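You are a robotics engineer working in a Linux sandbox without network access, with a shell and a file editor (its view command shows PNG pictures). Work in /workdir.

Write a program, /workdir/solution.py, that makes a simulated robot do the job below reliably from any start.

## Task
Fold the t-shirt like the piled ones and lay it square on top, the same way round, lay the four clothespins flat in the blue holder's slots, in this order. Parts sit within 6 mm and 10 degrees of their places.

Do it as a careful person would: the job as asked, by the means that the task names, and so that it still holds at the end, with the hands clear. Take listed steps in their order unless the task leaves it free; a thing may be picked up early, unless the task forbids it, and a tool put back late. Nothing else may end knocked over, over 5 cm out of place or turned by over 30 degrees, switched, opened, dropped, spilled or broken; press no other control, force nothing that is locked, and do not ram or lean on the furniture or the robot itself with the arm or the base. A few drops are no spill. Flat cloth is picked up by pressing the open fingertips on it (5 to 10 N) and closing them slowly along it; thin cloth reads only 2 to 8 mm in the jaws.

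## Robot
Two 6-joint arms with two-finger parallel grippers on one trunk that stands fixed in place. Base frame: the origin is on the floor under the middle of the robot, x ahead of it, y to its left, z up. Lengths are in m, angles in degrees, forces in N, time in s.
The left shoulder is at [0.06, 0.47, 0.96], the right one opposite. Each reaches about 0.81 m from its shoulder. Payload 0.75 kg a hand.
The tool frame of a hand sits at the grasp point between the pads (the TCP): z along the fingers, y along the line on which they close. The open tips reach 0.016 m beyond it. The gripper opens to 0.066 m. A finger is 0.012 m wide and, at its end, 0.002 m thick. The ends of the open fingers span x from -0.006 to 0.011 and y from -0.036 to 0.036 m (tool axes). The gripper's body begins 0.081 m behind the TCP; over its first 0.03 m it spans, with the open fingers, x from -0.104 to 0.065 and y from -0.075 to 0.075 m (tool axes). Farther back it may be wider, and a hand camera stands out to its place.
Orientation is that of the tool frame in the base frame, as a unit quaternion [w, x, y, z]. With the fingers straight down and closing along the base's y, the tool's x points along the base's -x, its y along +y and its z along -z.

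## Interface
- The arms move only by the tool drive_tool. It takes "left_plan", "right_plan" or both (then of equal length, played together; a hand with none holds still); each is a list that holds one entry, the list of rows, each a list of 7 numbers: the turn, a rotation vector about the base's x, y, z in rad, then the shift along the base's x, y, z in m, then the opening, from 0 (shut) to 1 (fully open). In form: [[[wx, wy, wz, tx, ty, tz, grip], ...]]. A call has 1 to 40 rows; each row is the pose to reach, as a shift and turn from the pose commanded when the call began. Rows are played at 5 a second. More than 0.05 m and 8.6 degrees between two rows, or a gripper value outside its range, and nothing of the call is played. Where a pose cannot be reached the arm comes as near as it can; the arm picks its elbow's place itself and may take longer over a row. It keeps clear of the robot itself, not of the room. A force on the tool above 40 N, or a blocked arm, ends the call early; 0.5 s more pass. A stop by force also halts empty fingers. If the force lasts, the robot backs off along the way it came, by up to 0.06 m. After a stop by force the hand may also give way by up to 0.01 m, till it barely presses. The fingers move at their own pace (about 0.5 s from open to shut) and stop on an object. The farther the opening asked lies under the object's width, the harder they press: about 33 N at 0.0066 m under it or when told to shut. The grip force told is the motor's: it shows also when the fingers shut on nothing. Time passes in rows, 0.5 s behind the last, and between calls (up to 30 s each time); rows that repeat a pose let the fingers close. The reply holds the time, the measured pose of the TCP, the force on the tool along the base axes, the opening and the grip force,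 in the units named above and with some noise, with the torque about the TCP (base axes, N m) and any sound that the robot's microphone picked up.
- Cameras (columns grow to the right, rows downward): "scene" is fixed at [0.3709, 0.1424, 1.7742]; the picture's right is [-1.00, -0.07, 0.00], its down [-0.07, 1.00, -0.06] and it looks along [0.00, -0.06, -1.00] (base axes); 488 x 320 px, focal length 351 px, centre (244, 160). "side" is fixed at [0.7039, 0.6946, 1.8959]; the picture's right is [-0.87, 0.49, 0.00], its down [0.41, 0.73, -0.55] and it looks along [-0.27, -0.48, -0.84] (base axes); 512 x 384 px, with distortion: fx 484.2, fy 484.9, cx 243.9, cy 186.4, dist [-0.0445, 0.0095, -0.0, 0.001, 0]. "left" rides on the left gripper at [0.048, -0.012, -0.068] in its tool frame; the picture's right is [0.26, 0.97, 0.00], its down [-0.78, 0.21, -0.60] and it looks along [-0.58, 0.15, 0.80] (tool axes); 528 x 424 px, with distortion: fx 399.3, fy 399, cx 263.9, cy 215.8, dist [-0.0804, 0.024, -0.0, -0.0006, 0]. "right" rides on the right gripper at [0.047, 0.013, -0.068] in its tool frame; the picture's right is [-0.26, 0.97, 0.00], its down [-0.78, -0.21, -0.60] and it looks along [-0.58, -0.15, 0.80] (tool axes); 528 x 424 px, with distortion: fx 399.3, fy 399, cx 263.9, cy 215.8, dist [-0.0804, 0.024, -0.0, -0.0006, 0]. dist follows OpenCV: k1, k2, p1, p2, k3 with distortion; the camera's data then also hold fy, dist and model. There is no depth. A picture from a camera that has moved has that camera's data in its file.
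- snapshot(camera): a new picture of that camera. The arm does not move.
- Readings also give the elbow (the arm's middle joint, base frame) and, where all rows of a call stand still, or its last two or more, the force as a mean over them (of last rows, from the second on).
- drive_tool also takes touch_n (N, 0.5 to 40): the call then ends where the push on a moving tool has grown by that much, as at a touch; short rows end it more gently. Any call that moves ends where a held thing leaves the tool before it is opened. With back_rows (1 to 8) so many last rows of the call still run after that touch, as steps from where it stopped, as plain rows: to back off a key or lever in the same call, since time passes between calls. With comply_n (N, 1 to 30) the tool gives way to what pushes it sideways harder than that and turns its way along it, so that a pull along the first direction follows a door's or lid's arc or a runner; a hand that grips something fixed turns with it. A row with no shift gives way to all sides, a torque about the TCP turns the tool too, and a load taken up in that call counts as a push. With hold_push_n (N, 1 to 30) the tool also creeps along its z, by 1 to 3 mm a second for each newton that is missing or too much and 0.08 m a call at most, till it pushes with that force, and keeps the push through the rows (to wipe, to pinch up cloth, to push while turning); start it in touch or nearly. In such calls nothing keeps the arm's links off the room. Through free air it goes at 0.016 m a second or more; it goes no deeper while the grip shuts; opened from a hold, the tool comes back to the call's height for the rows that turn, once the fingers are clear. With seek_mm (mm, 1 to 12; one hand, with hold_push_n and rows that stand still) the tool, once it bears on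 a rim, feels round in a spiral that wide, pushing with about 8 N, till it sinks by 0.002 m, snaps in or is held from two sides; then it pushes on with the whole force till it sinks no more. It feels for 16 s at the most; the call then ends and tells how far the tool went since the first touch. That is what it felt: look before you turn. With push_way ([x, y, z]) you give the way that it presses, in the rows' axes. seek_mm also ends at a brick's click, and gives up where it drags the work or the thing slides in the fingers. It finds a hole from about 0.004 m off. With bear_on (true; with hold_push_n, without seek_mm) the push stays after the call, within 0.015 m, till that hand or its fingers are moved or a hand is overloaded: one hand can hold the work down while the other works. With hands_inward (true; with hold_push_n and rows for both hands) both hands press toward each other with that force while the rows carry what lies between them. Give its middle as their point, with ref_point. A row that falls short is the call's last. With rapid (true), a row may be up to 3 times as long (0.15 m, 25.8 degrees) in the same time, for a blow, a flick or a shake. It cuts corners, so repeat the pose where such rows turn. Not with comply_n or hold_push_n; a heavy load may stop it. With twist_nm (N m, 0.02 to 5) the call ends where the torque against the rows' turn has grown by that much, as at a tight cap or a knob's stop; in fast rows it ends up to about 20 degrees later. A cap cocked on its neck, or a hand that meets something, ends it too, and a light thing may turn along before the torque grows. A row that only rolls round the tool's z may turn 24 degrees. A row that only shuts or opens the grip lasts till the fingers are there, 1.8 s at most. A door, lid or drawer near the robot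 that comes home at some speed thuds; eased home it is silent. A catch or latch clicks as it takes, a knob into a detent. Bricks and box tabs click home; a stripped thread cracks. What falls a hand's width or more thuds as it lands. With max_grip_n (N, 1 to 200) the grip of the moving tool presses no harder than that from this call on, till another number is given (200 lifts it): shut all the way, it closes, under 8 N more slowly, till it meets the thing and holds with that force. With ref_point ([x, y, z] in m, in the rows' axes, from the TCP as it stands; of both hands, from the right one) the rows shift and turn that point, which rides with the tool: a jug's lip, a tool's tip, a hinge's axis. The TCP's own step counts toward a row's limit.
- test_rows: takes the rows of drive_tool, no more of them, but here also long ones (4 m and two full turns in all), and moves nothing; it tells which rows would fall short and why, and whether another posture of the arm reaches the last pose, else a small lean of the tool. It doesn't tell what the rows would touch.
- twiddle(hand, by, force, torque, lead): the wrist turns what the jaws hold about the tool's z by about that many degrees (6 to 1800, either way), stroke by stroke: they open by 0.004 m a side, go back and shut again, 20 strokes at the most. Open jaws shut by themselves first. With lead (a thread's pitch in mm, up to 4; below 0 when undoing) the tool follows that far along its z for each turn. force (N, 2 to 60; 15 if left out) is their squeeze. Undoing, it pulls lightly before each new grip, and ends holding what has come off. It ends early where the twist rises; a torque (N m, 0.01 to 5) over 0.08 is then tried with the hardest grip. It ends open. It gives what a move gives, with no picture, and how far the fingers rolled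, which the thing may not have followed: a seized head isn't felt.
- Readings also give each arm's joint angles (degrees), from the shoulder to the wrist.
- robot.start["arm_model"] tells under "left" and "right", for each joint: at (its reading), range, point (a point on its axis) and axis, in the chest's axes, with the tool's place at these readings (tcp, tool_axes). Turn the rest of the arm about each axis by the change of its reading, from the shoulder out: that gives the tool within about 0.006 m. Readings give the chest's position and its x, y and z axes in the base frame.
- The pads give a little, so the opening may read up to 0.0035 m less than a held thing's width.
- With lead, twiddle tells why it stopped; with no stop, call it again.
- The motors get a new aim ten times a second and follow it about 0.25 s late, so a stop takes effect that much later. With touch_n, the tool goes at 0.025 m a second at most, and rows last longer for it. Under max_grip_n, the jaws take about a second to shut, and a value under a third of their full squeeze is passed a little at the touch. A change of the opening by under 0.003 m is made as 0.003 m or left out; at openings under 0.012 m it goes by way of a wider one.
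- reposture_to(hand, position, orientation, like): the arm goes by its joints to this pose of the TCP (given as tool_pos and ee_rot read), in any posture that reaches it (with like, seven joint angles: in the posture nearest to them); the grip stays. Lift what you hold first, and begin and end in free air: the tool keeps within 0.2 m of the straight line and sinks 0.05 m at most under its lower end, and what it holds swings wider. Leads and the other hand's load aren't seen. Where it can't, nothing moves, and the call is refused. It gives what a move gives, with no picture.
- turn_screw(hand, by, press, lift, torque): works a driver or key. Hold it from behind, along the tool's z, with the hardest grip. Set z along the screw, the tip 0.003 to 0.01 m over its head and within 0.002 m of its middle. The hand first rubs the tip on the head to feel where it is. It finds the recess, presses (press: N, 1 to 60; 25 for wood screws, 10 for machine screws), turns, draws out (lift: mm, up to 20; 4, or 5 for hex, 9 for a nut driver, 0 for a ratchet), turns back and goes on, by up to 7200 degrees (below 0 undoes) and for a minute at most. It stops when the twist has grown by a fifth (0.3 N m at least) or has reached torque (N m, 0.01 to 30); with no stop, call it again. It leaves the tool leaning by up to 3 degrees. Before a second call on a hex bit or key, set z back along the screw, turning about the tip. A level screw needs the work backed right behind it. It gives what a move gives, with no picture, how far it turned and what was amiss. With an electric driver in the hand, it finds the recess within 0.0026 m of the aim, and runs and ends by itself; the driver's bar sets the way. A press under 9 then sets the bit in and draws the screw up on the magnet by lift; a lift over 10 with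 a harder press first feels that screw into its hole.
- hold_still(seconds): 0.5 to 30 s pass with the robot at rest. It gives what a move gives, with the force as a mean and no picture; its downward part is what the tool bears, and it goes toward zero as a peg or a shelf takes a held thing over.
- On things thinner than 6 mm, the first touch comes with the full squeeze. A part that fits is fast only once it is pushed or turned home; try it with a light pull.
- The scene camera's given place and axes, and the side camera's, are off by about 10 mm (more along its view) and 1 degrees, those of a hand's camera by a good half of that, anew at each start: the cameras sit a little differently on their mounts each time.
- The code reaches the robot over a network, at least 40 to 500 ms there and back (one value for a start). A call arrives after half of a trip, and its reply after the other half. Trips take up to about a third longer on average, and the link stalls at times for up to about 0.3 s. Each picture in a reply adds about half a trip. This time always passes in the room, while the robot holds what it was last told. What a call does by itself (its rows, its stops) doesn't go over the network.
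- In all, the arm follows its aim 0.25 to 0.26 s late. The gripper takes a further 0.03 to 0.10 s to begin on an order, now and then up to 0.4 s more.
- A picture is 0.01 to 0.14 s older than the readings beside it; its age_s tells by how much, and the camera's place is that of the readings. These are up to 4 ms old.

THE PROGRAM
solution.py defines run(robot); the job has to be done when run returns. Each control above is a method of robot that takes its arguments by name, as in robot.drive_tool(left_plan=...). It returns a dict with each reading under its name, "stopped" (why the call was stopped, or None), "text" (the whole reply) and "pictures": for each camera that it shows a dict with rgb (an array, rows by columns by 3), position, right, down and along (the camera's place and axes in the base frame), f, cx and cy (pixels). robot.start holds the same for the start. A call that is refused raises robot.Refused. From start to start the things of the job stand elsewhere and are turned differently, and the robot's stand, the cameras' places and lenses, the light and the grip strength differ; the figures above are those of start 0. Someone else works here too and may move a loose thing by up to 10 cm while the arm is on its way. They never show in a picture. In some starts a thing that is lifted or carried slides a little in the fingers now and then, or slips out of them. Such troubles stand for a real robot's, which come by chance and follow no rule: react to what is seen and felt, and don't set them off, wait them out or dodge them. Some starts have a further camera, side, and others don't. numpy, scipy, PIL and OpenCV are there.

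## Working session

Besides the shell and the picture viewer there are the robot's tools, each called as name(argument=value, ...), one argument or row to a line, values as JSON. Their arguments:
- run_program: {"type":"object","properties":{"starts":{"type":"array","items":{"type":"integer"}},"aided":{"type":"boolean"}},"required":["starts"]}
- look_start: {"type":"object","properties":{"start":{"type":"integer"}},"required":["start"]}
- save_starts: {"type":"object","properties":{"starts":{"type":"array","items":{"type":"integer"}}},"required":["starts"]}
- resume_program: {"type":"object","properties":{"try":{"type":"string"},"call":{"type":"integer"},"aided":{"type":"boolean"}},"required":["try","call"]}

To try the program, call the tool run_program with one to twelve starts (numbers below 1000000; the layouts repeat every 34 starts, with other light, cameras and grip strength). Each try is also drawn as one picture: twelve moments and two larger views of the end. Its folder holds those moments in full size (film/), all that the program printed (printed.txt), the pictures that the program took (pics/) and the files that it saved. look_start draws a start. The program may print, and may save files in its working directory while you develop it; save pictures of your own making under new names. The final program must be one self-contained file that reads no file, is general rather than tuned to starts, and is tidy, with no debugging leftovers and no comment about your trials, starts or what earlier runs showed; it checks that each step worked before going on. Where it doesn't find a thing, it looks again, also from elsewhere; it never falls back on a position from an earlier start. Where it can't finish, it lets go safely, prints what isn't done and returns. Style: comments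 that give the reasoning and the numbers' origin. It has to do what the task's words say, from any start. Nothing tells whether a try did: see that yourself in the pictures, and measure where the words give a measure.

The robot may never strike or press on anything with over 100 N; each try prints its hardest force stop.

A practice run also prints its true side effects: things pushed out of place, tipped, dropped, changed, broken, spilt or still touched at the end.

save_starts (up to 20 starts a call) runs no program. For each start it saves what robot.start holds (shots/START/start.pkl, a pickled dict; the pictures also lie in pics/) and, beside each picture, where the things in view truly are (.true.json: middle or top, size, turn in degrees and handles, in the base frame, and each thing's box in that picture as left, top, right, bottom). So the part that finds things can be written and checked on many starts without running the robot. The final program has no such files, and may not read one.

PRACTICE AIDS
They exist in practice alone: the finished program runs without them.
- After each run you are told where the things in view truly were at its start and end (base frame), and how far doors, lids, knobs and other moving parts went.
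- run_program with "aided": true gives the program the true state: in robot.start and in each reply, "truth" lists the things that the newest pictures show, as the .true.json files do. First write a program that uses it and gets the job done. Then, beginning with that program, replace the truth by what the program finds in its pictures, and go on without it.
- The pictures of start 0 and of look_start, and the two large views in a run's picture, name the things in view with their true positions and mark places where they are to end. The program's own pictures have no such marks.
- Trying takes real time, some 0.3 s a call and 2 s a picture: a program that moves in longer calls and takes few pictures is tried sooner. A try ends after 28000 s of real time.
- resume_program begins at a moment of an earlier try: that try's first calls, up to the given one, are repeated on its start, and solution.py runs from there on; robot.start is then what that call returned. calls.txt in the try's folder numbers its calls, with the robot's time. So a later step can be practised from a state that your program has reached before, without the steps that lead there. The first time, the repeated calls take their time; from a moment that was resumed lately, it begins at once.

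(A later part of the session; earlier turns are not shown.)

```bash
cd /workdir && cat dev/f3_arm.py dev/f4_calib.py
```

```text
# ---------------------------------------------------------------- arms

# Both arms, from robot.start["arm_model"]: the shoulder turns and pitches, the elbow
# pitches, the wrist rolls, pitches and rolls. The rolls of the left arm are mirrored.
SHOULDER = {"left": np.array([0.06, 0.47, 0.96]), "right": np.array([0.06, -0.47, 0.96])}
MIRROR = {"left": -1.0, "right": 1.0}
UPPER_ARM, FOREARM, HAND = np.array([0.06, 0.0, 0.3]), 0.3, 0.2
SHOULDER_STOP, ROLL_STOP = np.radians([70, 175])
# By test_rows, the gripper's body (0.09 behind the fingertips) meets the trunk if its middle comes nearer than this x.
TRUNK = 0.24


def forward(side, q):
    """Fingertip and tool axes at six joint angles."""
    m = MIRROR[side]
    upper = about_z(m * q[0]) @ about_y(q[1])
    fore = upper @ about_y(q[2])
    R = fore @ about_z(m * q[3]) @ about_y(q[4]) @ about_z(m * q[5])
    return SHOULDER[side] + upper @ UPPER_ARM + fore[:, 2] * FOREARM + R @ (TIP + HAND * UP), R


def inverse(side, tip, R, near):
    """Joint angles for a pose, with the elbow up and the wrist's two rolls close to those of `near`."""
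    m = MIRROR[side]
    wrist = tip - R @ (TIP + HAND * UP) - SHOULDER[side]
    swing, out = np.arctan2(wrist[1], wrist[0]), np.hypot(wrist[0], wrist[1])
    a, b, crook = np.linalg.norm(UPPER_ARM), FOREARM, np.arctan2(UPPER_ARM[0], UPPER_ARM[2])
    bend = np.arccos(np.clip((wrist @ wrist - a * a - b * b) / (2 * a * b), -1, 1))
    pitch = np.arctan2(out, wrist[2]) - np.arctan2(b * np.sin(bend), a + b * np.cos(bend)) - crook
    W = (about_z(swing) @ about_y(pitch + bend + crook) @ about_z(m * near[3])).T @ R
    # With the wrist straight to within a few degrees the pose says nothing of the forearm's roll: it stays.
    x, y = W[:2, 2]
    roll = np.arctan2(2 * x * y, x * x - y * y + max(0.06 ** 2 - x * x - y * y, 0)) / 2
    W = about_z(roll).T @ W
    nod = np.arctan2(W[0, 2], W[2, 2])
    W = about_y(nod).T @ W
    last = near[5] + wrap(m * np.arctan2(W[1, 0], W[0, 0]) - near[5], 2 * np.pi)
    return np.array([m * swing, pitch, bend + crook, near[3] + m * roll, nod, last])


# Friction makes each joint stop short of its command by about this much, in the way it last moved.
DEAD_BAND = np.radians([0.35, 0.58, 0.42, 0.22, 0.22, 0.35])
ROW_STEP, ROW_TURN = 0.036, 6.5        # leaves room under drive_tool's 0.05 m and 8.6 degrees for the above


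class Arm:
    """One arm, moved in true fingertip poses: its joints' errors and friction are allowed for."""

    def __init__(self, robot, side, reading):
        self.robot, self.side = robot, side
        self.reading = reading         # the newest readings, shared by both arms
        self.grip = float(np.clip(self.gap / FULL_GAP, 0, 1))
        self.offsets = np.zeros(6)     # true minus read joint angles
        self.shift = np.zeros(3)       # true minus told place of the shoulder
        self.slack = np.zeros(6)       # how far each joint's command is ahead of the joint
        self.mount = None              # the hand camera's place and axes in the tool frame, once calibrated

    @property
    def gap(self):
        return self.reading[self.side + "_finger_gap"]

    @property
    def force(self):
        return np.array(self.reading[self.side + "_contact_force"])

    def read_pose(self):
        w, x, y, z = self.reading[self.side + "_ee_rot"]
        R = Rotation.from_quat([x, y, z, w]).as_matrix()
        return np.array(self.reading[self.side + "_tool_pos"]) + R @ TIP, R

    @property
    def joints(self):
        told = np.radians(self.reading[self.side + "_joint angles"])[[0, 1, 3, 4, 5, 6]]
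        return inverse(self.side, *self.read_pose(), told)      # finer than the told angles

    def pose_at(self, q):
        """The true pose at read joint angles."""
        tip, R = forward(self.side, q + self.offsets)
        return tip + self.shift, R

    def joints_at(self, tip, R, near):
        return inverse(self.side, tip - self.shift, R, near + self.offsets) - self.offsets

    @property
    def tip(self):
        return self.pose_at(self.joints)[0]

    @property
    def axes(self):
        return self.pose_at(self.joints)[1]

    def away(self, point):
        """The heading from the shoulder to a point."""
        return heading_of(point - SHOULDER[self.side])

    def distance(self, point):
        return apart(point, SHOULDER[self.side])

    def easy_yaw(self, point, yaw):
        """Of `yaw` and its opposite, the one that keeps the last joint far from its stops."""
        return self.away(point) + wrap(yaw - self.away(point), 180)

    def spare(self, tip, R):
        """How far a pose is from the arm's limits: the full stretch, low down the shoulder's stop, and the trunk."""
        wrist = tip - R @ (TIP + HAND * UP) - SHOULDER[self.side] - self.shift
        out, height = np.hypot(wrist[..., 0], wrist[..., 1]), wrist[..., 2]
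        elbow = about_y(SHOULDER_STOP + self.offsets[1]) @ UPPER_ARM
        low = elbow[0] + np.sqrt(np.maximum(FOREARM ** 2 - (height - elbow[2]) ** 2, 0)) - 0.004 - out
        high = np.linalg.norm(UPPER_ARM) + FOREARM - 0.008 - np.hypot(out, height)
        return np.minimum(np.where(height < 0.09, low, high), tip[..., 0] - 0.09 * R[0, 2] - TRUNK)

    def first_reachable(self, poses, margin=0.015):
        """The first of some poses with this much to spare, else the one with the most."""
        return max(poses, key=lambda pose: min(self.spare(*pose), margin))

    def reaching(self, tip, R):
        """This pose, its fingers swung as little as it takes toward the slant that reaches farthest out, or in."""
        farthest = tipped(64, self.away(tip) if tip[0] > TRUNK + 0.06 or self.distance(tip) > 0.58 else 180) @ -UP
        axis = np.cross(R[:, 2], farthest)
        swing = axis / max(np.linalg.norm(axis), 1e-9) * np.arctan2(np.linalg.norm(axis), R[:, 2] @ farthest)
        return self.first_reachable([(tip, turn(swing * share) @ R) for share in np.linspace(0, 1, 65)], 0.012)

    def rows_for(self, poses, grips):
        """drive_tool's rows for true poses; the joint commands and slack that they end on; where each joint last turned."""
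        q, slack, rows = self.joints, self.slack, []
        tip0, R0 = forward(self.side, q + slack)
        last, last_R, turned_at = tip0 - R0 @ TIP, R0, q
        for pose, opening in zip(poses, grips):
            goal = self.joints_at(*pose, q)
            ahead = np.where(abs(goal - q) > np.radians(0.04), np.sign(goal - q) * DEAD_BAND, slack)
            turned_at = np.where(ahead * slack <= 0, q, turned_at)
            q, slack = goal, ahead
            tip, R = forward(self.side, q + slack)
            # Where friction or a joint's stop asks for more than one row may do, later rows catch up.
            step, swing = tip - R @ TIP - last, rotvec(R @ last_R.T)
            last = last + step * min(1, 0.048 / max(np.linalg.norm(step), 1e-9))
            last_R = turn(swing * min(1, np.radians(8.3) / max(np.linalg.norm(swing), 1e-9))) @ last_R
            rows.append([*rotvec(last_R @ R0.T), *(last - tip0 + R0 @ TIP), opening])
        return rows, (q + slack, slack, turned_at)

    def note_slack(self, command, slack, turned_at):
        """A joint that has clearly moved on trails by its whole dead band; any other by what is left over."""
        moving = (self.joints - turned_at) * np.sign(slack) > np.radians(0.3)
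        self.slack = np.where(moving, slack, np.clip(command - self.joints, -DEAD_BAND, DEAD_BAND))

    def send(self, rows, **options):
        return play({self: rows}, **options)

    def move(self, way, grip=None, pace=1.0, **options):
        return move({self: way}, grip, pace, **options)

    def set_gap(self, gap, **options):
        """Open or shut the jaws where they are. A call may end early as cloth shifts in them, so it is repeated."""
        for _ in range(3):
            if self.send([[0] * 6 + [min(gap / FULL_GAP, 1)]] * 2, **options):
                break

    def lower(self, tip, R, heights):
        """Down to these heights over a pose, a call each: every step takes out the last one's error without a
        joint having to turn back. False if the hand meets something: it then trails and pushes."""
        for height in heights:
            self.move([(tip + UP * height, R)])
            if self.tip[2] > tip[2] + height + 0.005 and self.force[2] > 7:
                return False
        return True

    def travel(self, tip, R, grip=None):
        """Through free air by the joints, which keeps the wrist's rolls off their stops, and not lower than need be."""
        # Of the wrist's two postures, the one that nods forward leads on to far and high poses without a half turn.
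        postures = [self.joints_at(tip, R, np.radians([0, 0, 0, roll, 0, 0])) for roll in (0, 50, -50)]
        start, goal = self.joints, max(postures, key=lambda q: q[4] > 0 and abs(q[5]) < ROLL_STOP)
        way, floor = [], min(self.tip[2], tip[2])
        for share in np.linspace(0, 1, int(np.degrees(abs(goal - start)).max() / 12) + 2)[1:]:
            point, axes = self.pose_at(start + (goal - start) * share)
            way.append((np.r_[point[:2], max(point[2], floor)], axes))
        return self.move(way, grip)

    def rise(self, height):
        """Straight up to at least this height over the table."""
        tip = np.r_[self.tip[:2], TABLE + height]
        if tip[2] > self.tip[2] + 0.005:
            self.move([self.reaching(tip, self.axes)])

    def park(self):
        """Out of the other arm's way and of the cameras' view."""
        self.rise(0.14)
        self.travel(SHOULDER[self.side] + [0.26, -0.02 * MIRROR[self.side], 0.06], tool_axes(0), 1.0)

    def look(self):
        """A new picture from the hand camera, placed where the camera truly is."""
        self.reading.update(self.robot.snapshot(camera=self.side))
        picture = Picture(self.reading["pictures"][self.side])
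        tip, R = self.read_pose()
        picture.side, picture.joints, picture.gap = self.side, self.joints, self.gap
        picture.given_mount = R.T @ (picture.place - tip) + TIP, R.T @ picture.axes
        if self.mount:
            picture.place, picture.axes = self.camera_at(picture.joints)
            picture.hidden = finger_mask(picture, self.mount, self.gap)
        return picture

    def camera_at(self, q):
        tip, R = self.pose_at(q)
        return tip + R @ (self.mount[0] - TIP), R @ self.mount[1]

    def view(self, spot, distance, yaw, lean=-15, grip=1.0):
        """A picture that shows a spot from this distance, in the part that the open fingers leave free.

        The spot lies 25 degrees off the fingers' way, so a lean of -25 looks straight down.
        """
        camera = self.mount[0] - TIP if self.mount else np.array([0.045, 0.012 * MIRROR[self.side], -0.084])
        sight = camera + ([0.006, 0, 0] - camera) * distance / 0.093       # between the fingertips, just short of them
        choice = [tipped(more, self.away(spot)) @ tool_axes(yaw, lean) for more in sorted(range(-30, 61, 2), key=abs)]
        self.travel(*self.first_reachable([(spot - R @ sight, R) for R in choice], 0.02), grip)
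        return self.look()


def play(plans, **options):
    """Play each arm's rows of turn, shift and opening together. True if they ran to their end."""
    lead = next(iter(plans))
    lead.reading.update(lead.robot.drive_tool(
        **{arm.side + "_plan": [np.array(rows, float).tolist()] for arm, rows in plans.items()}, **options))
    for arm, rows in plans.items():
        arm.grip = float(rows[-1][6])
        if lead.reading["stopped"]:
            arm.slack = np.zeros(6)    # a stop sets the command to where the tool got
    return not lead.reading["stopped"]


def move(ways, grip=None, pace=1.0, **options):
    """Take arms through poses (tip, axes) in step and in straight lines; the opening goes evenly to `grip`."""
    poses = {arm: [(arm.tip, arm.axes)] for arm in ways}
    for goals in zip(*ways.values()):
        legs = [(arm, *poses[arm][-1], *goal) for arm, goal in zip(ways, goals)]
        n = 1
        for _, tip0, R0, tip, R in legs:
            swing = np.linalg.norm(rotvec(R @ R0.T))
            rows = max((np.linalg.norm(tip - tip0) + TIP[2] * swing) / ROW_STEP, np.degrees(swing) / ROW_TURN)
            n = max(n, int(rows / pace) + 1)
        for arm, tip0, R0, tip, R in legs:
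            poses[arm] += [(tip0 + (tip - tip0) * k / n, blend(R0, R, k / n)) for k in range(1, n + 1)]
    count = len(next(iter(poses.values())))
    grips = {arm: np.linspace(arm.grip, arm.grip if grip is None else grip, count) for arm in ways}
    for first in range(1, count, 40):
        plans = {arm: arm.rows_for(poses[arm][first:first + 40], grips[arm][first:]) for arm in ways}
        if not play({arm: rows for arm, (rows, _) in plans.items()}, **options):
            return False
        for arm, (_, end) in plans.items():
            arm.note_slack(*end)
    return True
# ---------------------------------------------------------------- the flat shirt, and calibration on it

# Half the outline of the flat shirt as (u from the hem, v from its middle line), measured in the
# hand camera's pictures: hem corner, armpit, the cuff's two ends, shoulder, collar, nape.
SHIRT = mirrored([(0.0, 0.166), (0.265, 0.166), (0.250, 0.204), (0.342, 0.261), (0.3995, 0.163),
                  (0.438, 0.067), (0.449, 0.054), (0.436, 0.026), (0.434, 0.0)])
RIM = 0.003                            # height of the flat shirt's rim

# What is expected of each unknown: six joint offsets, the hand camera's turn about the fingertips,
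# and the fingertip's error at HOME. The readings are good to a few millimetres there, whatever the offsets.
ARM_DOUBT = np.r_[np.radians([0.8, 0.6, 0.7, 2.5, 2.5, 2.5, 0.4, 0.4, 0.05]), 0.0025, 0.0015, 0.0025]
HOME = inverse("right", np.array([0.48, -0.42, 0.78]), DOWN, np.zeros(6))


def calibrate(arms, pictures, shirt):
    """Fit the arms' errors, and the shirt's place, to hand pictures of the flat shirt.

    The offsets, a few degrees at the wrist, hardly change during a job, so one fit serves all of it.
    Returns the shirt's frame and each picture's median miss.
    """
    mounts = {arm: max((fit_mount(p, *p.given_mount, p.gap) for p in pictures if p.side == arm.side),
                       key=lambda fitted: fitted[2]) for arm in arms}
    by_side = {arm.side: arm for arm in arms}
    for p in pictures:
        p.hidden = finger_mask(p, mounts[by_side[p.side]], p.gap)
    rims = [p.rays(thinned(p.rim("cloth"), 80)) for p in pictures]

    def misses(x):
        """Sets the arms' errors. For each picture, how far its rim then lies off the outline, as an angle."""
        for arm, own in zip(arms, x[3:].reshape(len(arms), -1)):
            arm.offsets, tilt = own[:6], turn(own[6:9])
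            arm.shift = own[9:] + forward(arm.side, HOME)[0] - forward(arm.side, HOME + arm.offsets)[0]
            arm.mount = TIP + tilt @ (mounts[arm][0] - TIP), tilt @ mounts[arm][1]
        frame, found = shirt.shifted(x[0], x[1], np.degrees(x[2])), []
        for p, rays in zip(pictures, rims):
            place, axes = by_side[p.side].camera_at(p.joints)
            points = meet_plane(place, rays @ axes.T, TABLE + RIM)
            found.append(signed_distance(frame.local(points), SHIRT) / np.linalg.norm(points - place, axis=1))
        return found

    doubt = np.concatenate([[0.05, 0.05, 0.1]] + [ARM_DOUBT] * len(arms))
    x = robust_fit(lambda x: np.concatenate(misses(x)), doubt, (0.1, 0.05, 0.025, 0.012, 0.008))
    return shirt.shifted(x[0], x[1], np.degrees(x[2])), [np.median(abs(miss)) for miss in misses(x) if len(miss)]
```

```bash
cd /workdir && cat dev/f1_geom.py dev/f2_cam.py dev/f5_find.py
```

```text
from collections import namedtuple
from functools import cached_property

import cv2
import numpy as np
from scipy.optimize import least_squares
from scipy.spatial.transform import Rotation

# ---------------------------------------------------------------- geometry
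# Metres throughout. Headings and leans are in degrees, joint angles in radians.

TABLE = 0.74                                  # height of the table top
UP = np.array([0.0, 0.0, 1.0])
DOWN = np.diag([-1.0, 1.0, -1.0])             # tool axes, fingers down and closing along y
TIP = np.array([0.003, 0.0, 0.016])           # middle of the fingers' ends, tool frame
FULL_GAP = 0.066


class Unfinished(Exception):
    """A step that could not be done."""


def unit(heading):
    """Level unit vector with this heading."""
    return np.array([np.cos(np.radians(heading)), np.sin(np.radians(heading)), 0.0])


def heading_of(v):
    return float(np.degrees(np.arctan2(v[1], v[0])))


def wrap(angle, period=360.0):
    return (angle + period / 2) % period - period / 2


def turn(rotvec):
    return Rotation.from_rotvec(rotvec).as_matrix()


def rotvec(R):
    return Rotation.from_matrix(R).as_rotvec()


def about_y(a):
    return np.array([[np.cos(a), 0, np.sin(a)], [0, 1, 0], [-np.sin(a), 0, np.cos(a)]])


def about_z(a):
    return np.array([[np.cos(a), -np.sin(a), 0], [np.sin(a), np.cos(a), 0], [0, 0, 1]])


def tipped(lean, toward):
    """The turn that swings downward fingers by `lean` toward a heading."""
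    return turn(unit(toward - 90) * np.radians(lean))


def tool_axes(yaw, lean=0.0, toward=None):
    """Fingers down, the camera facing `yaw`, the jaws closing across it; then leaned."""
    return tipped(lean, yaw if toward is None else toward) @ about_z(np.radians(yaw)) @ DOWN


def blend(R0, R1, share):
    return turn(rotvec(R1 @ R0.T) * share) @ R0


class Frame:
    """A place on the table: u runs along its heading, v to the left of that."""

    def __init__(self, x, y, yaw):
        self.origin, self.yaw = np.array([x, y, TABLE]), yaw
        self.u, self.v = unit(yaw), unit(yaw + 90)

    def __call__(self, u, v, height=0.0):
        return self.origin + u * self.u + v * self.v + height * UP

    def local(self, points):
        return (np.asarray(points) - self.origin) @ np.stack([self.u, self.v], 1)

    def grid(self, half, step, height=0.0):
        """A level square of points round the origin: rows along u, columns along v."""
        line = np.arange(-round(half / step), round(half / step) + 1) * step
        return self(line[:, None, None], line[:, None], height)

    def shifted(self, u, v, yaw=0.0):
        return frame_at(self(u, v), self.yaw + yaw)


def frame_at(point, yaw):
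    return Frame(point[0], point[1], yaw)


def between(a, b, share):
    return frame_at(a.origin + (b.origin - a.origin) * share, a.yaw + wrap(b.yaw - a.yaw) * share)


def apart(a, b):
    """Distance of two points as seen from above."""
    return float(np.hypot(a[0] - b[0], a[1] - b[1]))


def nearest(frames, point, within):
    frame = min(frames, key=lambda frame: apart(frame.origin, point), default=None)
    return frame if frame and apart(frame.origin, point) < within else None


def signed_distance(points, polygon):
    """Distance of 2-D points from an anticlockwise polygon, negative inside."""
    side = np.roll(polygon, -1, 0) - polygon
    to = points[:, None] - polygon
    off = to - np.clip((to * side).sum(-1) / (side * side).sum(-1), 0, 1)[..., None] * side
    size = np.linalg.norm(off, axis=-1)
    each, k = np.arange(len(points)), size.argmin(1)
    return size[each, k] * np.sign(side[k, 1] * off[each, k, 0] - side[k, 0] * off[each, k, 1])


def box(length, width):
    """An anticlockwise rectangle about the origin."""
    return np.array([[1, -1], [1, 1], [-1, 1], [-1, -1]]) * [length / 2, width / 2]


def hull(points):
    """The anticlockwise convex polygon round points, as seen from above."""
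    return cv2.convexHull(np.array(points, np.float32)[:, :2].copy())[:, 0].astype(float)


def footprint(*things):
    """The convex polygon round some things, each a frame and an outline in it."""
    return hull([frame(u, v) for frame, polygon in things for u, v in polygon])


def mirrored(half):
    """An anticlockwise polygon from its left half, given from back to front."""
    return np.array([(u, -v) for u, v in half] + [(u, v) for u, v in half[::-1] if v])


def robust_fit(misses, doubt, scales):
    """Least squares whose misses count less beyond each scale in turn; `doubt` holds the unknowns near 0."""
    x, doubt = np.zeros(len(doubt)), np.asarray(doubt)
    for scale in scales:
        for _ in range(4):
            miss = misses(x)
            slope = np.stack([misses(x + step) - miss for step in np.eye(len(x)) * 1e-5], 1) / 1e-5
            weight = 1 / (1 + (miss / scale) ** 2) / scale ** 2
            x = x - np.linalg.solve(slope.T @ (slope * weight[:, None]) + np.diag(doubt ** -2.0),
                                    slope.T @ (weight * miss) + x / doubt ** 2)
    return x
# ---------------------------------------------------------------- pictures

class Picture:
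    """An image with its lens and the camera's place and axes (right, down, along)."""

    def __init__(self, data):
        self.rgb = data["rgb"]
        self.K = np.array([[data["f"], 0, data["cx"]], [0, data.get("fy", data["f"]), data["cy"]], [0, 0, 1]])
        self.dist = np.array(data.get("dist", np.zeros(5)), float)
        self.place = np.array(data["position"], float)
        self.axes = Rotation.from_matrix(np.stack([data["right"], data["down"], data["along"]], 1)).as_matrix()
        self.hidden = np.zeros(self.rgb.shape[:2], bool)       # what the fingers cover

    def rays(self, pixels):
        """Rays through pixels, in the camera's own axes."""
        if not len(pixels):
            return np.zeros((0, 3))
        flat = cv2.undistortPoints(np.asarray(pixels, float).reshape(-1, 1, 2), self.K, self.dist).reshape(-1, 2)
        return np.c_[flat, np.ones(len(flat))]

    def pixels(self, points):
        seen = (np.asarray(points) - self.place) @ self.axes
        depth = np.maximum(seen[..., 2], 1e-3)
        x, y = seen[..., 0] / depth, seen[..., 1] / depth
        k1, k2, p1, p2, k3 = self.dist
        r2 = np.minimum(x * x + y * y, 1.5)            # the polynomial folds back far outside the frame
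        gain = 1 + k1 * r2 + k2 * r2 ** 2 + k3 * r2 ** 3
        x, y = (x * gain + 2 * p1 * x * y + p2 * (r2 + 2 * x * x),
                y * gain + 2 * p2 * x * y + p1 * (r2 + 2 * y * y))
        return np.clip(np.stack([x, y], -1) * self.K.diagonal()[:2] + self.K[:2, 2], -1e4, 1e4)

    def on_plane(self, pixels, z):
        return meet_plane(self.place, self.rays(pixels) @ self.axes.T, z)

    def sample(self, image, points):
        """What an image of this picture's size shows at a grid of points; 0 outside it."""
        at = self.pixels(points).astype(np.float32)
        return cv2.remap(image.astype(np.float32), at[..., 0], at[..., 1], cv2.INTER_LINEAR)

    def without(self, frame, polygon, height):
        """This picture, with an upright prism in it counted as hidden."""
        corners = self.pixels(np.array([frame(u, v, h) for u, v in polygon for h in (0, height)]))
        mask = cv2.fillConvexPoly(np.zeros(self.hidden.shape, np.uint8), cv2.convexHull(corners.astype(np.int32)), 1)
        self.hidden = self.hidden | grown(mask, 9)
        return self

    @cached_property
    def kinds(self):
        """Masks of cloth, holder, wood and bare table.

        Ratios of colours keep their values in shadow. In redness, cloth gives over 0.15, the table
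        under 0.03 and a pin 0.06 to 0.1 more than the table round it. Only the holder is more blue
        than red; where it glares, it is still 0.15 bluer than the table.
        """
        r, g, b = cv2.split(cv2.GaussianBlur(self.rgb.astype(np.float32), (0, 0), 0.8))
        redness, blueness = (r - g) / (r + g + 30), (b - r) / (b + r + 30)
        cloth, table = (redness > 0.125) & (r > 50), (redness < 0.07) & (g > 50) & (blueness < 0.05)
        usual_red, usual_blue = (np.median(tint[table]) if table.any() else 0.0 for tint in (redness, blueness))
        holder = opened((blueness > 0.05) | ((blueness > usual_blue + 0.15) & (b > 90)), 3)
        holder = ~opened(~np.pad(holder, 51), 51)[51:-51, 51:-51]      # with the pins that lie in it
        table &= ~holder
        # Shadow takes up to 0.04 off the redness of table and pins alike, and so does the holder's blue light.
        around = cv2.blur(np.where(table, redness, usual_red), (5, 5))
        around = np.where(holder, -1, cv2.morphologyEx(around, cv2.MORPH_OPEN, np.ones((71, 71))))     # wider than a pin
        wood = (redness > np.clip(around, usual_red - 0.04, usual_red) + 0.042) & (r > 25)
        wood &= ~grown(opened(redness > 0.17, 9), 9)           # cloth, with its blurred edge
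        kinds = {"cloth": cloth, "holder": holder, "wood": wood, "table": table}
        return {kind: opened(mask, 3) & ~self.hidden for kind, mask in kinds.items()}

    def rim(self, kind):
        """Pixels along the line where a kind of thing meets bare table."""
        by_table = grown(self.kinds["table"], 7)
        by_table[:2], by_table[-2:], by_table[:, :2], by_table[:, -2:] = 0, 0, 0, 0
        found = [np.zeros((0, 2))]
        for contour in contours(self.kinds[kind], 150):
            along = np.roll(contour, -3, 0) - np.roll(contour, 3, 0)
            along = along / np.maximum(np.linalg.norm(along, axis=1), 1e-6)[:, None]
            # A contour runs through a thing's last pixels, about half a pixel inside its edge.
            edge = contour + 0.4 * np.c_[-along[:, 1], along[:, 0]]
            found.append(edge[by_table[contour[:, 1], contour[:, 0]]])
        return np.concatenate(found)

    def cloth_edge(self, near, inward, height):
        """The point on a line through `near` where bare table gives way to cloth, or None if that does not show."""
        line, u = frame_at(near, inward), np.arange(-0.035, 0.035, 0.0005)
        points = line(u[:, None, None], np.linspace(-0.006, 0.006, 7)[:, None], height)
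        cloth, table = (self.sample(self.kinds[kind], points).mean(1) > 0.5 for kind in ("cloth", "table"))
        first = cloth.argmax()
        if cloth[first] and table[max(first - 24, 0):first].any():     # up to 12 mm of deep shadow may lie between
            return line(u[first], 0)


def meet_plane(place, rays, z):
    return place + rays * ((z - place[2]) / np.minimum(rays[:, 2], -1e-3))[:, None]


def grown(mask, size):
    return cv2.dilate(mask.astype(np.uint8), np.ones((size, size), np.uint8)) > 0


def opened(mask, size):
    return cv2.morphologyEx(mask.astype(np.uint8), cv2.MORPH_OPEN, np.ones((size, size), np.uint8)) > 0


def contours(mask, least_area):
    found = cv2.findContours(mask.astype(np.uint8), cv2.RETR_EXTERNAL, cv2.CHAIN_APPROX_NONE)[0]
    return [contour[:, 0] for contour in found if cv2.contourArea(contour) > least_area]


def thinned(points, most):
    return points[np.linspace(0, len(points) - 1, min(most, len(points))).astype(int)]


# The last 30 mm of a finger as the hand camera sees it (tool frame, y counted from the pad).
FINGER = np.array([[0.0134, 0.0144, -0.014], [0.008, -0.0002, 0.016],
                   [-0.0021, -0.0003, 0.016], [-0.0125, 0.0023, -0.014]])


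def finger_mask(picture, mount, gap):
    """The pixels that the fingers cover: their edges run on straight to the picture's border."""
    mask = np.zeros(picture.rgb.shape[:2], np.uint8)
    for side in (-1, 1):
        seen = ((FINGER + [0, gap / 2, 0]) * [1, side, 1] - mount[0]) @ mount[1]
        corners = picture.pixels(picture.place + seen @ picture.axes.T)
        corners[[0, 3]] += 12 * (corners[[0, 3]] - corners[[1, 2]])
        cv2.fillPoly(mask, [corners.astype(np.int32)], 1)
    return grown(mask, 9)


def fit_mount(picture, place, axes, gap):
    """The hand camera's true place and axes in the tool frame, from the dark fingers' outline.

    Also gives how many outline pixels lie within 1.5 px of the fitted fingers.
    """
    value = cv2.GaussianBlur(picture.rgb.max(2).astype(np.float32), (0, 0), 0.8)
    high, low = cv2.dilate(value, np.ones((9, 9))), cv2.erode(value, np.ones((9, 9)))
    dark = (value < 75) | ((high - low > 70) & (value < (high + low) / 2) & (low < 60))
    rim = np.concatenate(contours(opened(dark, 3), 3000) + [np.zeros((0, 2), int)])
    rim = rim[(high[rim[:, 1], rim[:, 0]] > 110) & (rim.min(1) > 3) & (rim[:, 0] < value.shape[1] - 4)]
    if len(rim) < 100:
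        return place, axes, 0
    seen, focal = picture.rays(rim)[:, :2], picture.K[0, 0]

    def view(x, points):
        p = (points - place - x[:3]) @ turn(x[3:]) @ axes
        return p[:, :2] / p[:, 2:]

    def misses(x, seen):
        both = np.array([signed_distance(seen, view(x, (FINGER + [0, gap / 2, 0]) * [1, s, 1])[::-s])
                         for s in (-1, 1)])
        return both[abs(both).argmin(0), np.arange(len(seen))] * focal

    x = np.zeros(6)
    for gate, scale in ((60, 10), (25, 5), (10, 2), (4, 1)):
        tips = view(x, np.array([[0, -gap / 2, TIP[2]], [0, gap / 2, TIP[2]]]))
        near = np.linalg.norm(seen[:, None] - tips, axis=-1).min(1) * focal < 85
        used = seen[near & (abs(misses(x, seen)) < gate)]
        # Two fingertips fix the camera's place far better than its turn, which is held back.
        x = least_squares(lambda x: np.r_[misses(x, used), x[:3] / 0.005, x[3:] / 0.003], x,
                          loss="soft_l1", f_scale=scale, x_scale=0.005).x
    return place + x[:3], turn(x[3:]) @ axes, int((abs(misses(x, used)) < 1.5).sum())

# ---------------------------------------------------------------- finding things

# Lengths and widths, measured in the hand camera's pictures. A pin's and a slot's u runs along
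# them, the holder's across its slots, and the pile's toward the collars.
PIN, PIN_TOP = box(0.084, 0.016), 0.016
HOLDER, HOLDER_TOP = box(0.132, 0.106), 0.013
SLOT_PITCH, SLOT_FLOOR = 0.032, 0.006       # a slot leaves a pin 3 mm of play on every side
PILE = mirrored([(-0.112, 0.0), (-0.109, 0.06), (-0.102, 0.082), (-0.09, 0.088), (0.0, 0.0915), (0.088, 0.09),
                 (0.099, 0.065), (0.109, 0.048), (0.098, 0.02), (0.096, 0.0)])
PILE_TOP, PILE_RIM = 0.042, 0.03       # its height, and that of the upper shirt's rounded edge
WORKSPACE, WORKSPACE_HALF = Frame(0.5, 0.1, 0), 0.65       # a square that holds all the table within reach


def match_shape(inside, outside, area, step, polygon, band, yaws):
    """How well a shape fits at each cell of a map round the frame `area`, and at each yaw.

    The score is the mean of `inside` within the shape plus that of `outside` in a band round it.
    Returns a function that gives the best frame and its score, and then strikes that place out.
    """
    plain = Frame(0, 0, 0)
    cells = plain.grid(np.linalg.norm(polygon, axis=1).max() + band + step, step)
    scores = []
    for yaw in yaws:
        off = signed_distance(Frame(0, 0, yaw).local(cells.reshape(-1, 3)), polygon).reshape(len(cells), -1)
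        parts = (inside, off <= 0), (outside, (off > band / 3) & (off <= band))
        scores.append(sum(cv2.filter2D(image, -1, (part / part.sum()).astype(np.float32),
                                       borderType=cv2.BORDER_CONSTANT) for image, part in parts))
    best, which = np.max(scores, 0), np.argmax(scores, 0)
    places = area.grid(len(best) // 2 * step, step)

    def next_best():
        cell = np.unravel_index(best.argmax(), best.shape)
        frame, score = frame_at(places[cell], area.yaw + yaws[which[cell]]), float(best[cell])
        best[(abs(frame.local(places)) < abs(polygon).max(0) * 1.5).all(-1)] = -1
        return frame, score

    return next_best


def evidence(pictures, kind, points):
    """A map that is 1 where the pictures show a kind of thing, -1 on bare table and 0 where neither is seen."""
    maps = [p.sample(p.kinds[kind] * 1.0 - (p.kinds["table"] & ~p.kinds[kind]), points) for p in pictures]
    return np.sum(maps, 0) / np.maximum(np.sum(np.abs(maps), 0), 1)


def fit_outline(pictures, kind, frame, polygon, heights, gate=0.025, reach=1.0, stretch=(0.0, 0.0)):
    """Move a frame till an upright prism in it has the outline that the pictures show within `reach` of it.

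    `stretch` is the share by which the prism's length and width may differ. The frame that is returned
    has the fitted `outline`, and as `support` the length of it that is seen to fit to 4 mm.
    """
    rim = np.concatenate([[p.on_plane(p.rim(kind), TABLE + h) for h in heights] for p in pictures], 1)
    rim = rim[:, np.linalg.norm(frame.local(rim[0]), axis=1) < reach]

    def moved(x):
        fitted = frame.shifted(x[0], x[1], np.degrees(x[2]))
        fitted.outline = polygon * (1 + x[3:])
        return fitted

    def misses(fitted, rim):
        return np.min([signed_distance(fitted.local(level), fitted.outline) for level in rim], 0)

    rim = rim[:, abs(misses(moved(np.zeros(5)), rim)) < gate]
    used = rim[:, thinned(np.arange(rim.shape[1]), 250)]
    doubt = np.r_[gate, gate, 0.15, np.maximum(stretch, 1e-4)]
    fitted = moved(robust_fit(lambda x: misses(moved(x), used), doubt, (gate * 0.6, gate * 0.25, 0.003)))
    fitting = rim[0, abs(misses(fitted, rim)) < 0.004]
    fitted.support = len(np.unique((fitting // 0.005), axis=0)) * 0.004    # a line runs about 4 mm through a 5 mm cell
    return fitted


def locate(pictures, kind, polygon, height, yaws, least, step=0.006, ignored=None):
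    """The frame where a shape fits the pictures best, or None if its score is under `least`.

    A shape in full view scores 2. `ignored` is the frame of a flat shirt that is left out of the search.
    """
    points = WORKSPACE.grid(WORKSPACE_HALF, step, height)
    seen = evidence(pictures, kind, points)
    if ignored:
        seen[signed_distance(ignored.local(points.reshape(-1, 3)), SHIRT).reshape(seen.shape) < 0.02] = -1
    frame, score = match_shape(seen, -seen, WORKSPACE, step, polygon, 5 * step, yaws)()
    return frame if score > least else None


def find_shirt(pictures):
    """The flat shirt's frame, at the middle of its hem and pointing to its collar, or None."""
    middle = np.array([0.22, 0.0])
    if frame := locate(pictures, "cloth", SHIRT - middle, RIM, range(-45, 46, 5), 0.8, 0.008):
        return fit_outline(pictures, "cloth", frame, SHIRT - middle, [RIM]).shifted(*-middle)


def find_pile(pictures, shirt):
    """The pile's rough frame, which may be the wrong way round, or None."""
    return locate(pictures, "cloth", PILE, PILE_RIM, range(-90, 90, 5), 1.45, ignored=shirt)


def find_holder(pictures):
    """The holder's frame, or None."""
    if frame := locate(pictures, "holder", HOLDER, 0.008, range(-90, 90, 6), 1.1, 0.004):
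        return fit_outline(pictures, "holder", frame, HOLDER, [0.001, HOLDER_TOP])


def slots_of(holder):
    return [holder.shifted(SLOT_PITCH * k, 0, 90) for k in (-1.5, -0.5, 0.5, 1.5)]


def measure_pin(picture, pin, height):
    """The middle and axis of the wood round a frame, or None unless that has a pin's size."""
    step, length = 0.0005, np.ptp(PIN[:, 0])
    for _ in range(4):
        wood = picture.sample(picture.kinds["wood"], pin.grid(0.065, step, height + PIN_TOP / 2)) > 0.5
        line = np.linspace(-0.065, 0.065, len(wood))
        wood[:, abs(line) > 0.0155] = False
        rows = np.flatnonzero(wood.any(1))
        rows = max(np.split(rows, np.flatnonzero(np.diff(rows) * step > 0.004) + 1), key=len)
        if wood[rows].sum() * step ** 2 < 0.0006:              # half of what a pin covers
            return None
        # Seen at a slant, an end's top or foot stands out beyond its place at half height.
        ends = line[rows[[0, -1]]]
        slant = abs(ends - pin.local(picture.place)[0]) / (picture.place[2] - TABLE - height)
        ends = ends + slant * [PIN_TOP / 2, -PIN_TOP / 2]
        if ends[1] - ends[0] > length + 0.008:                 # a neighbour touches one end: go by the other
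            ends = ends[0] + [0, length] if -ends[0] < ends[1] else ends[1] - [length, 0]
            rows = rows[(line[rows] > ends[0] + 0.004) & (line[rows] < ends[1] - 0.004)]
        low, high = line[wood[rows].argmax(1)], -line[wood[rows, ::-1].argmax(1)]
        # Medians over each half are not misled by the end of a neighbour.
        back, front = (np.median(half) for half in np.array_split((low + high) / 2, 2))
        pin = pin.shifted(ends.mean(), (back + front) / 2, np.degrees(np.arctan2(front - back, length / 2)))
    straight = np.percentile(abs(low + high) / 2, 65) < 0.0025
    whole = abs(line[rows[[0, -1]]]).max() < 0.055 and len(rows) * step > length - 0.012
    return pin if straight and whole and 0.01 < np.median(high - low) < 0.029 else None


# From above, a flat pin shows the gap between its halves: 155 mm2 or more, within a width of 16.5 mm.
# One that leans on a rib shows 110 mm2 at most, within 18.5 mm or more; one on its side hardly any.
FLAT_HOLLOW, FLAT_WIDTH = 130e-6, 0.0175


def pin_shape(picture, pin, height):
    """The area of the gap between a pin's halves, and its width, as the picture shows them."""
    step = 0.0005
    wood = picture.sample(picture.kinds["wood"], pin.grid(0.05, step, height + PIN_TOP)) > 0.5
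    wood = wood[:, abs(np.linspace(-0.05, 0.05, len(wood))) < 0.0152]
    rows = wood[wood.any(1)]
    width = rows.shape[1] - rows.argmax(1) - rows[:, ::-1].argmax(1)
    return (width - rows.sum(1)).sum() * step ** 2, np.median(width) * step


def find_pins(picture, near, half, height=0.0):
    """Frames of the pins that show whole within `half` of a point, lying `height` above the table."""
    area, kinds = frame_at(near, 0), picture.kinds
    wood, clear = (picture.sample(mask, area.grid(half, 0.002, height + PIN_TOP / 2))
                   for mask in (kinds["wood"], grown(kinds["table"] | kinds["holder"], 5) & ~kinds["wood"]))
    next_best, pins = match_shape(wood, clear, area, 0.002, PIN, 0.014, range(-90, 90, 6)), []
    while (match := next_best())[1] > 1.25:
        pin = measure_pin(picture, match[0], height)
        if pin and not nearest(pins, pin.origin, 0.018):
            pins.append(pin)
    return pins
```

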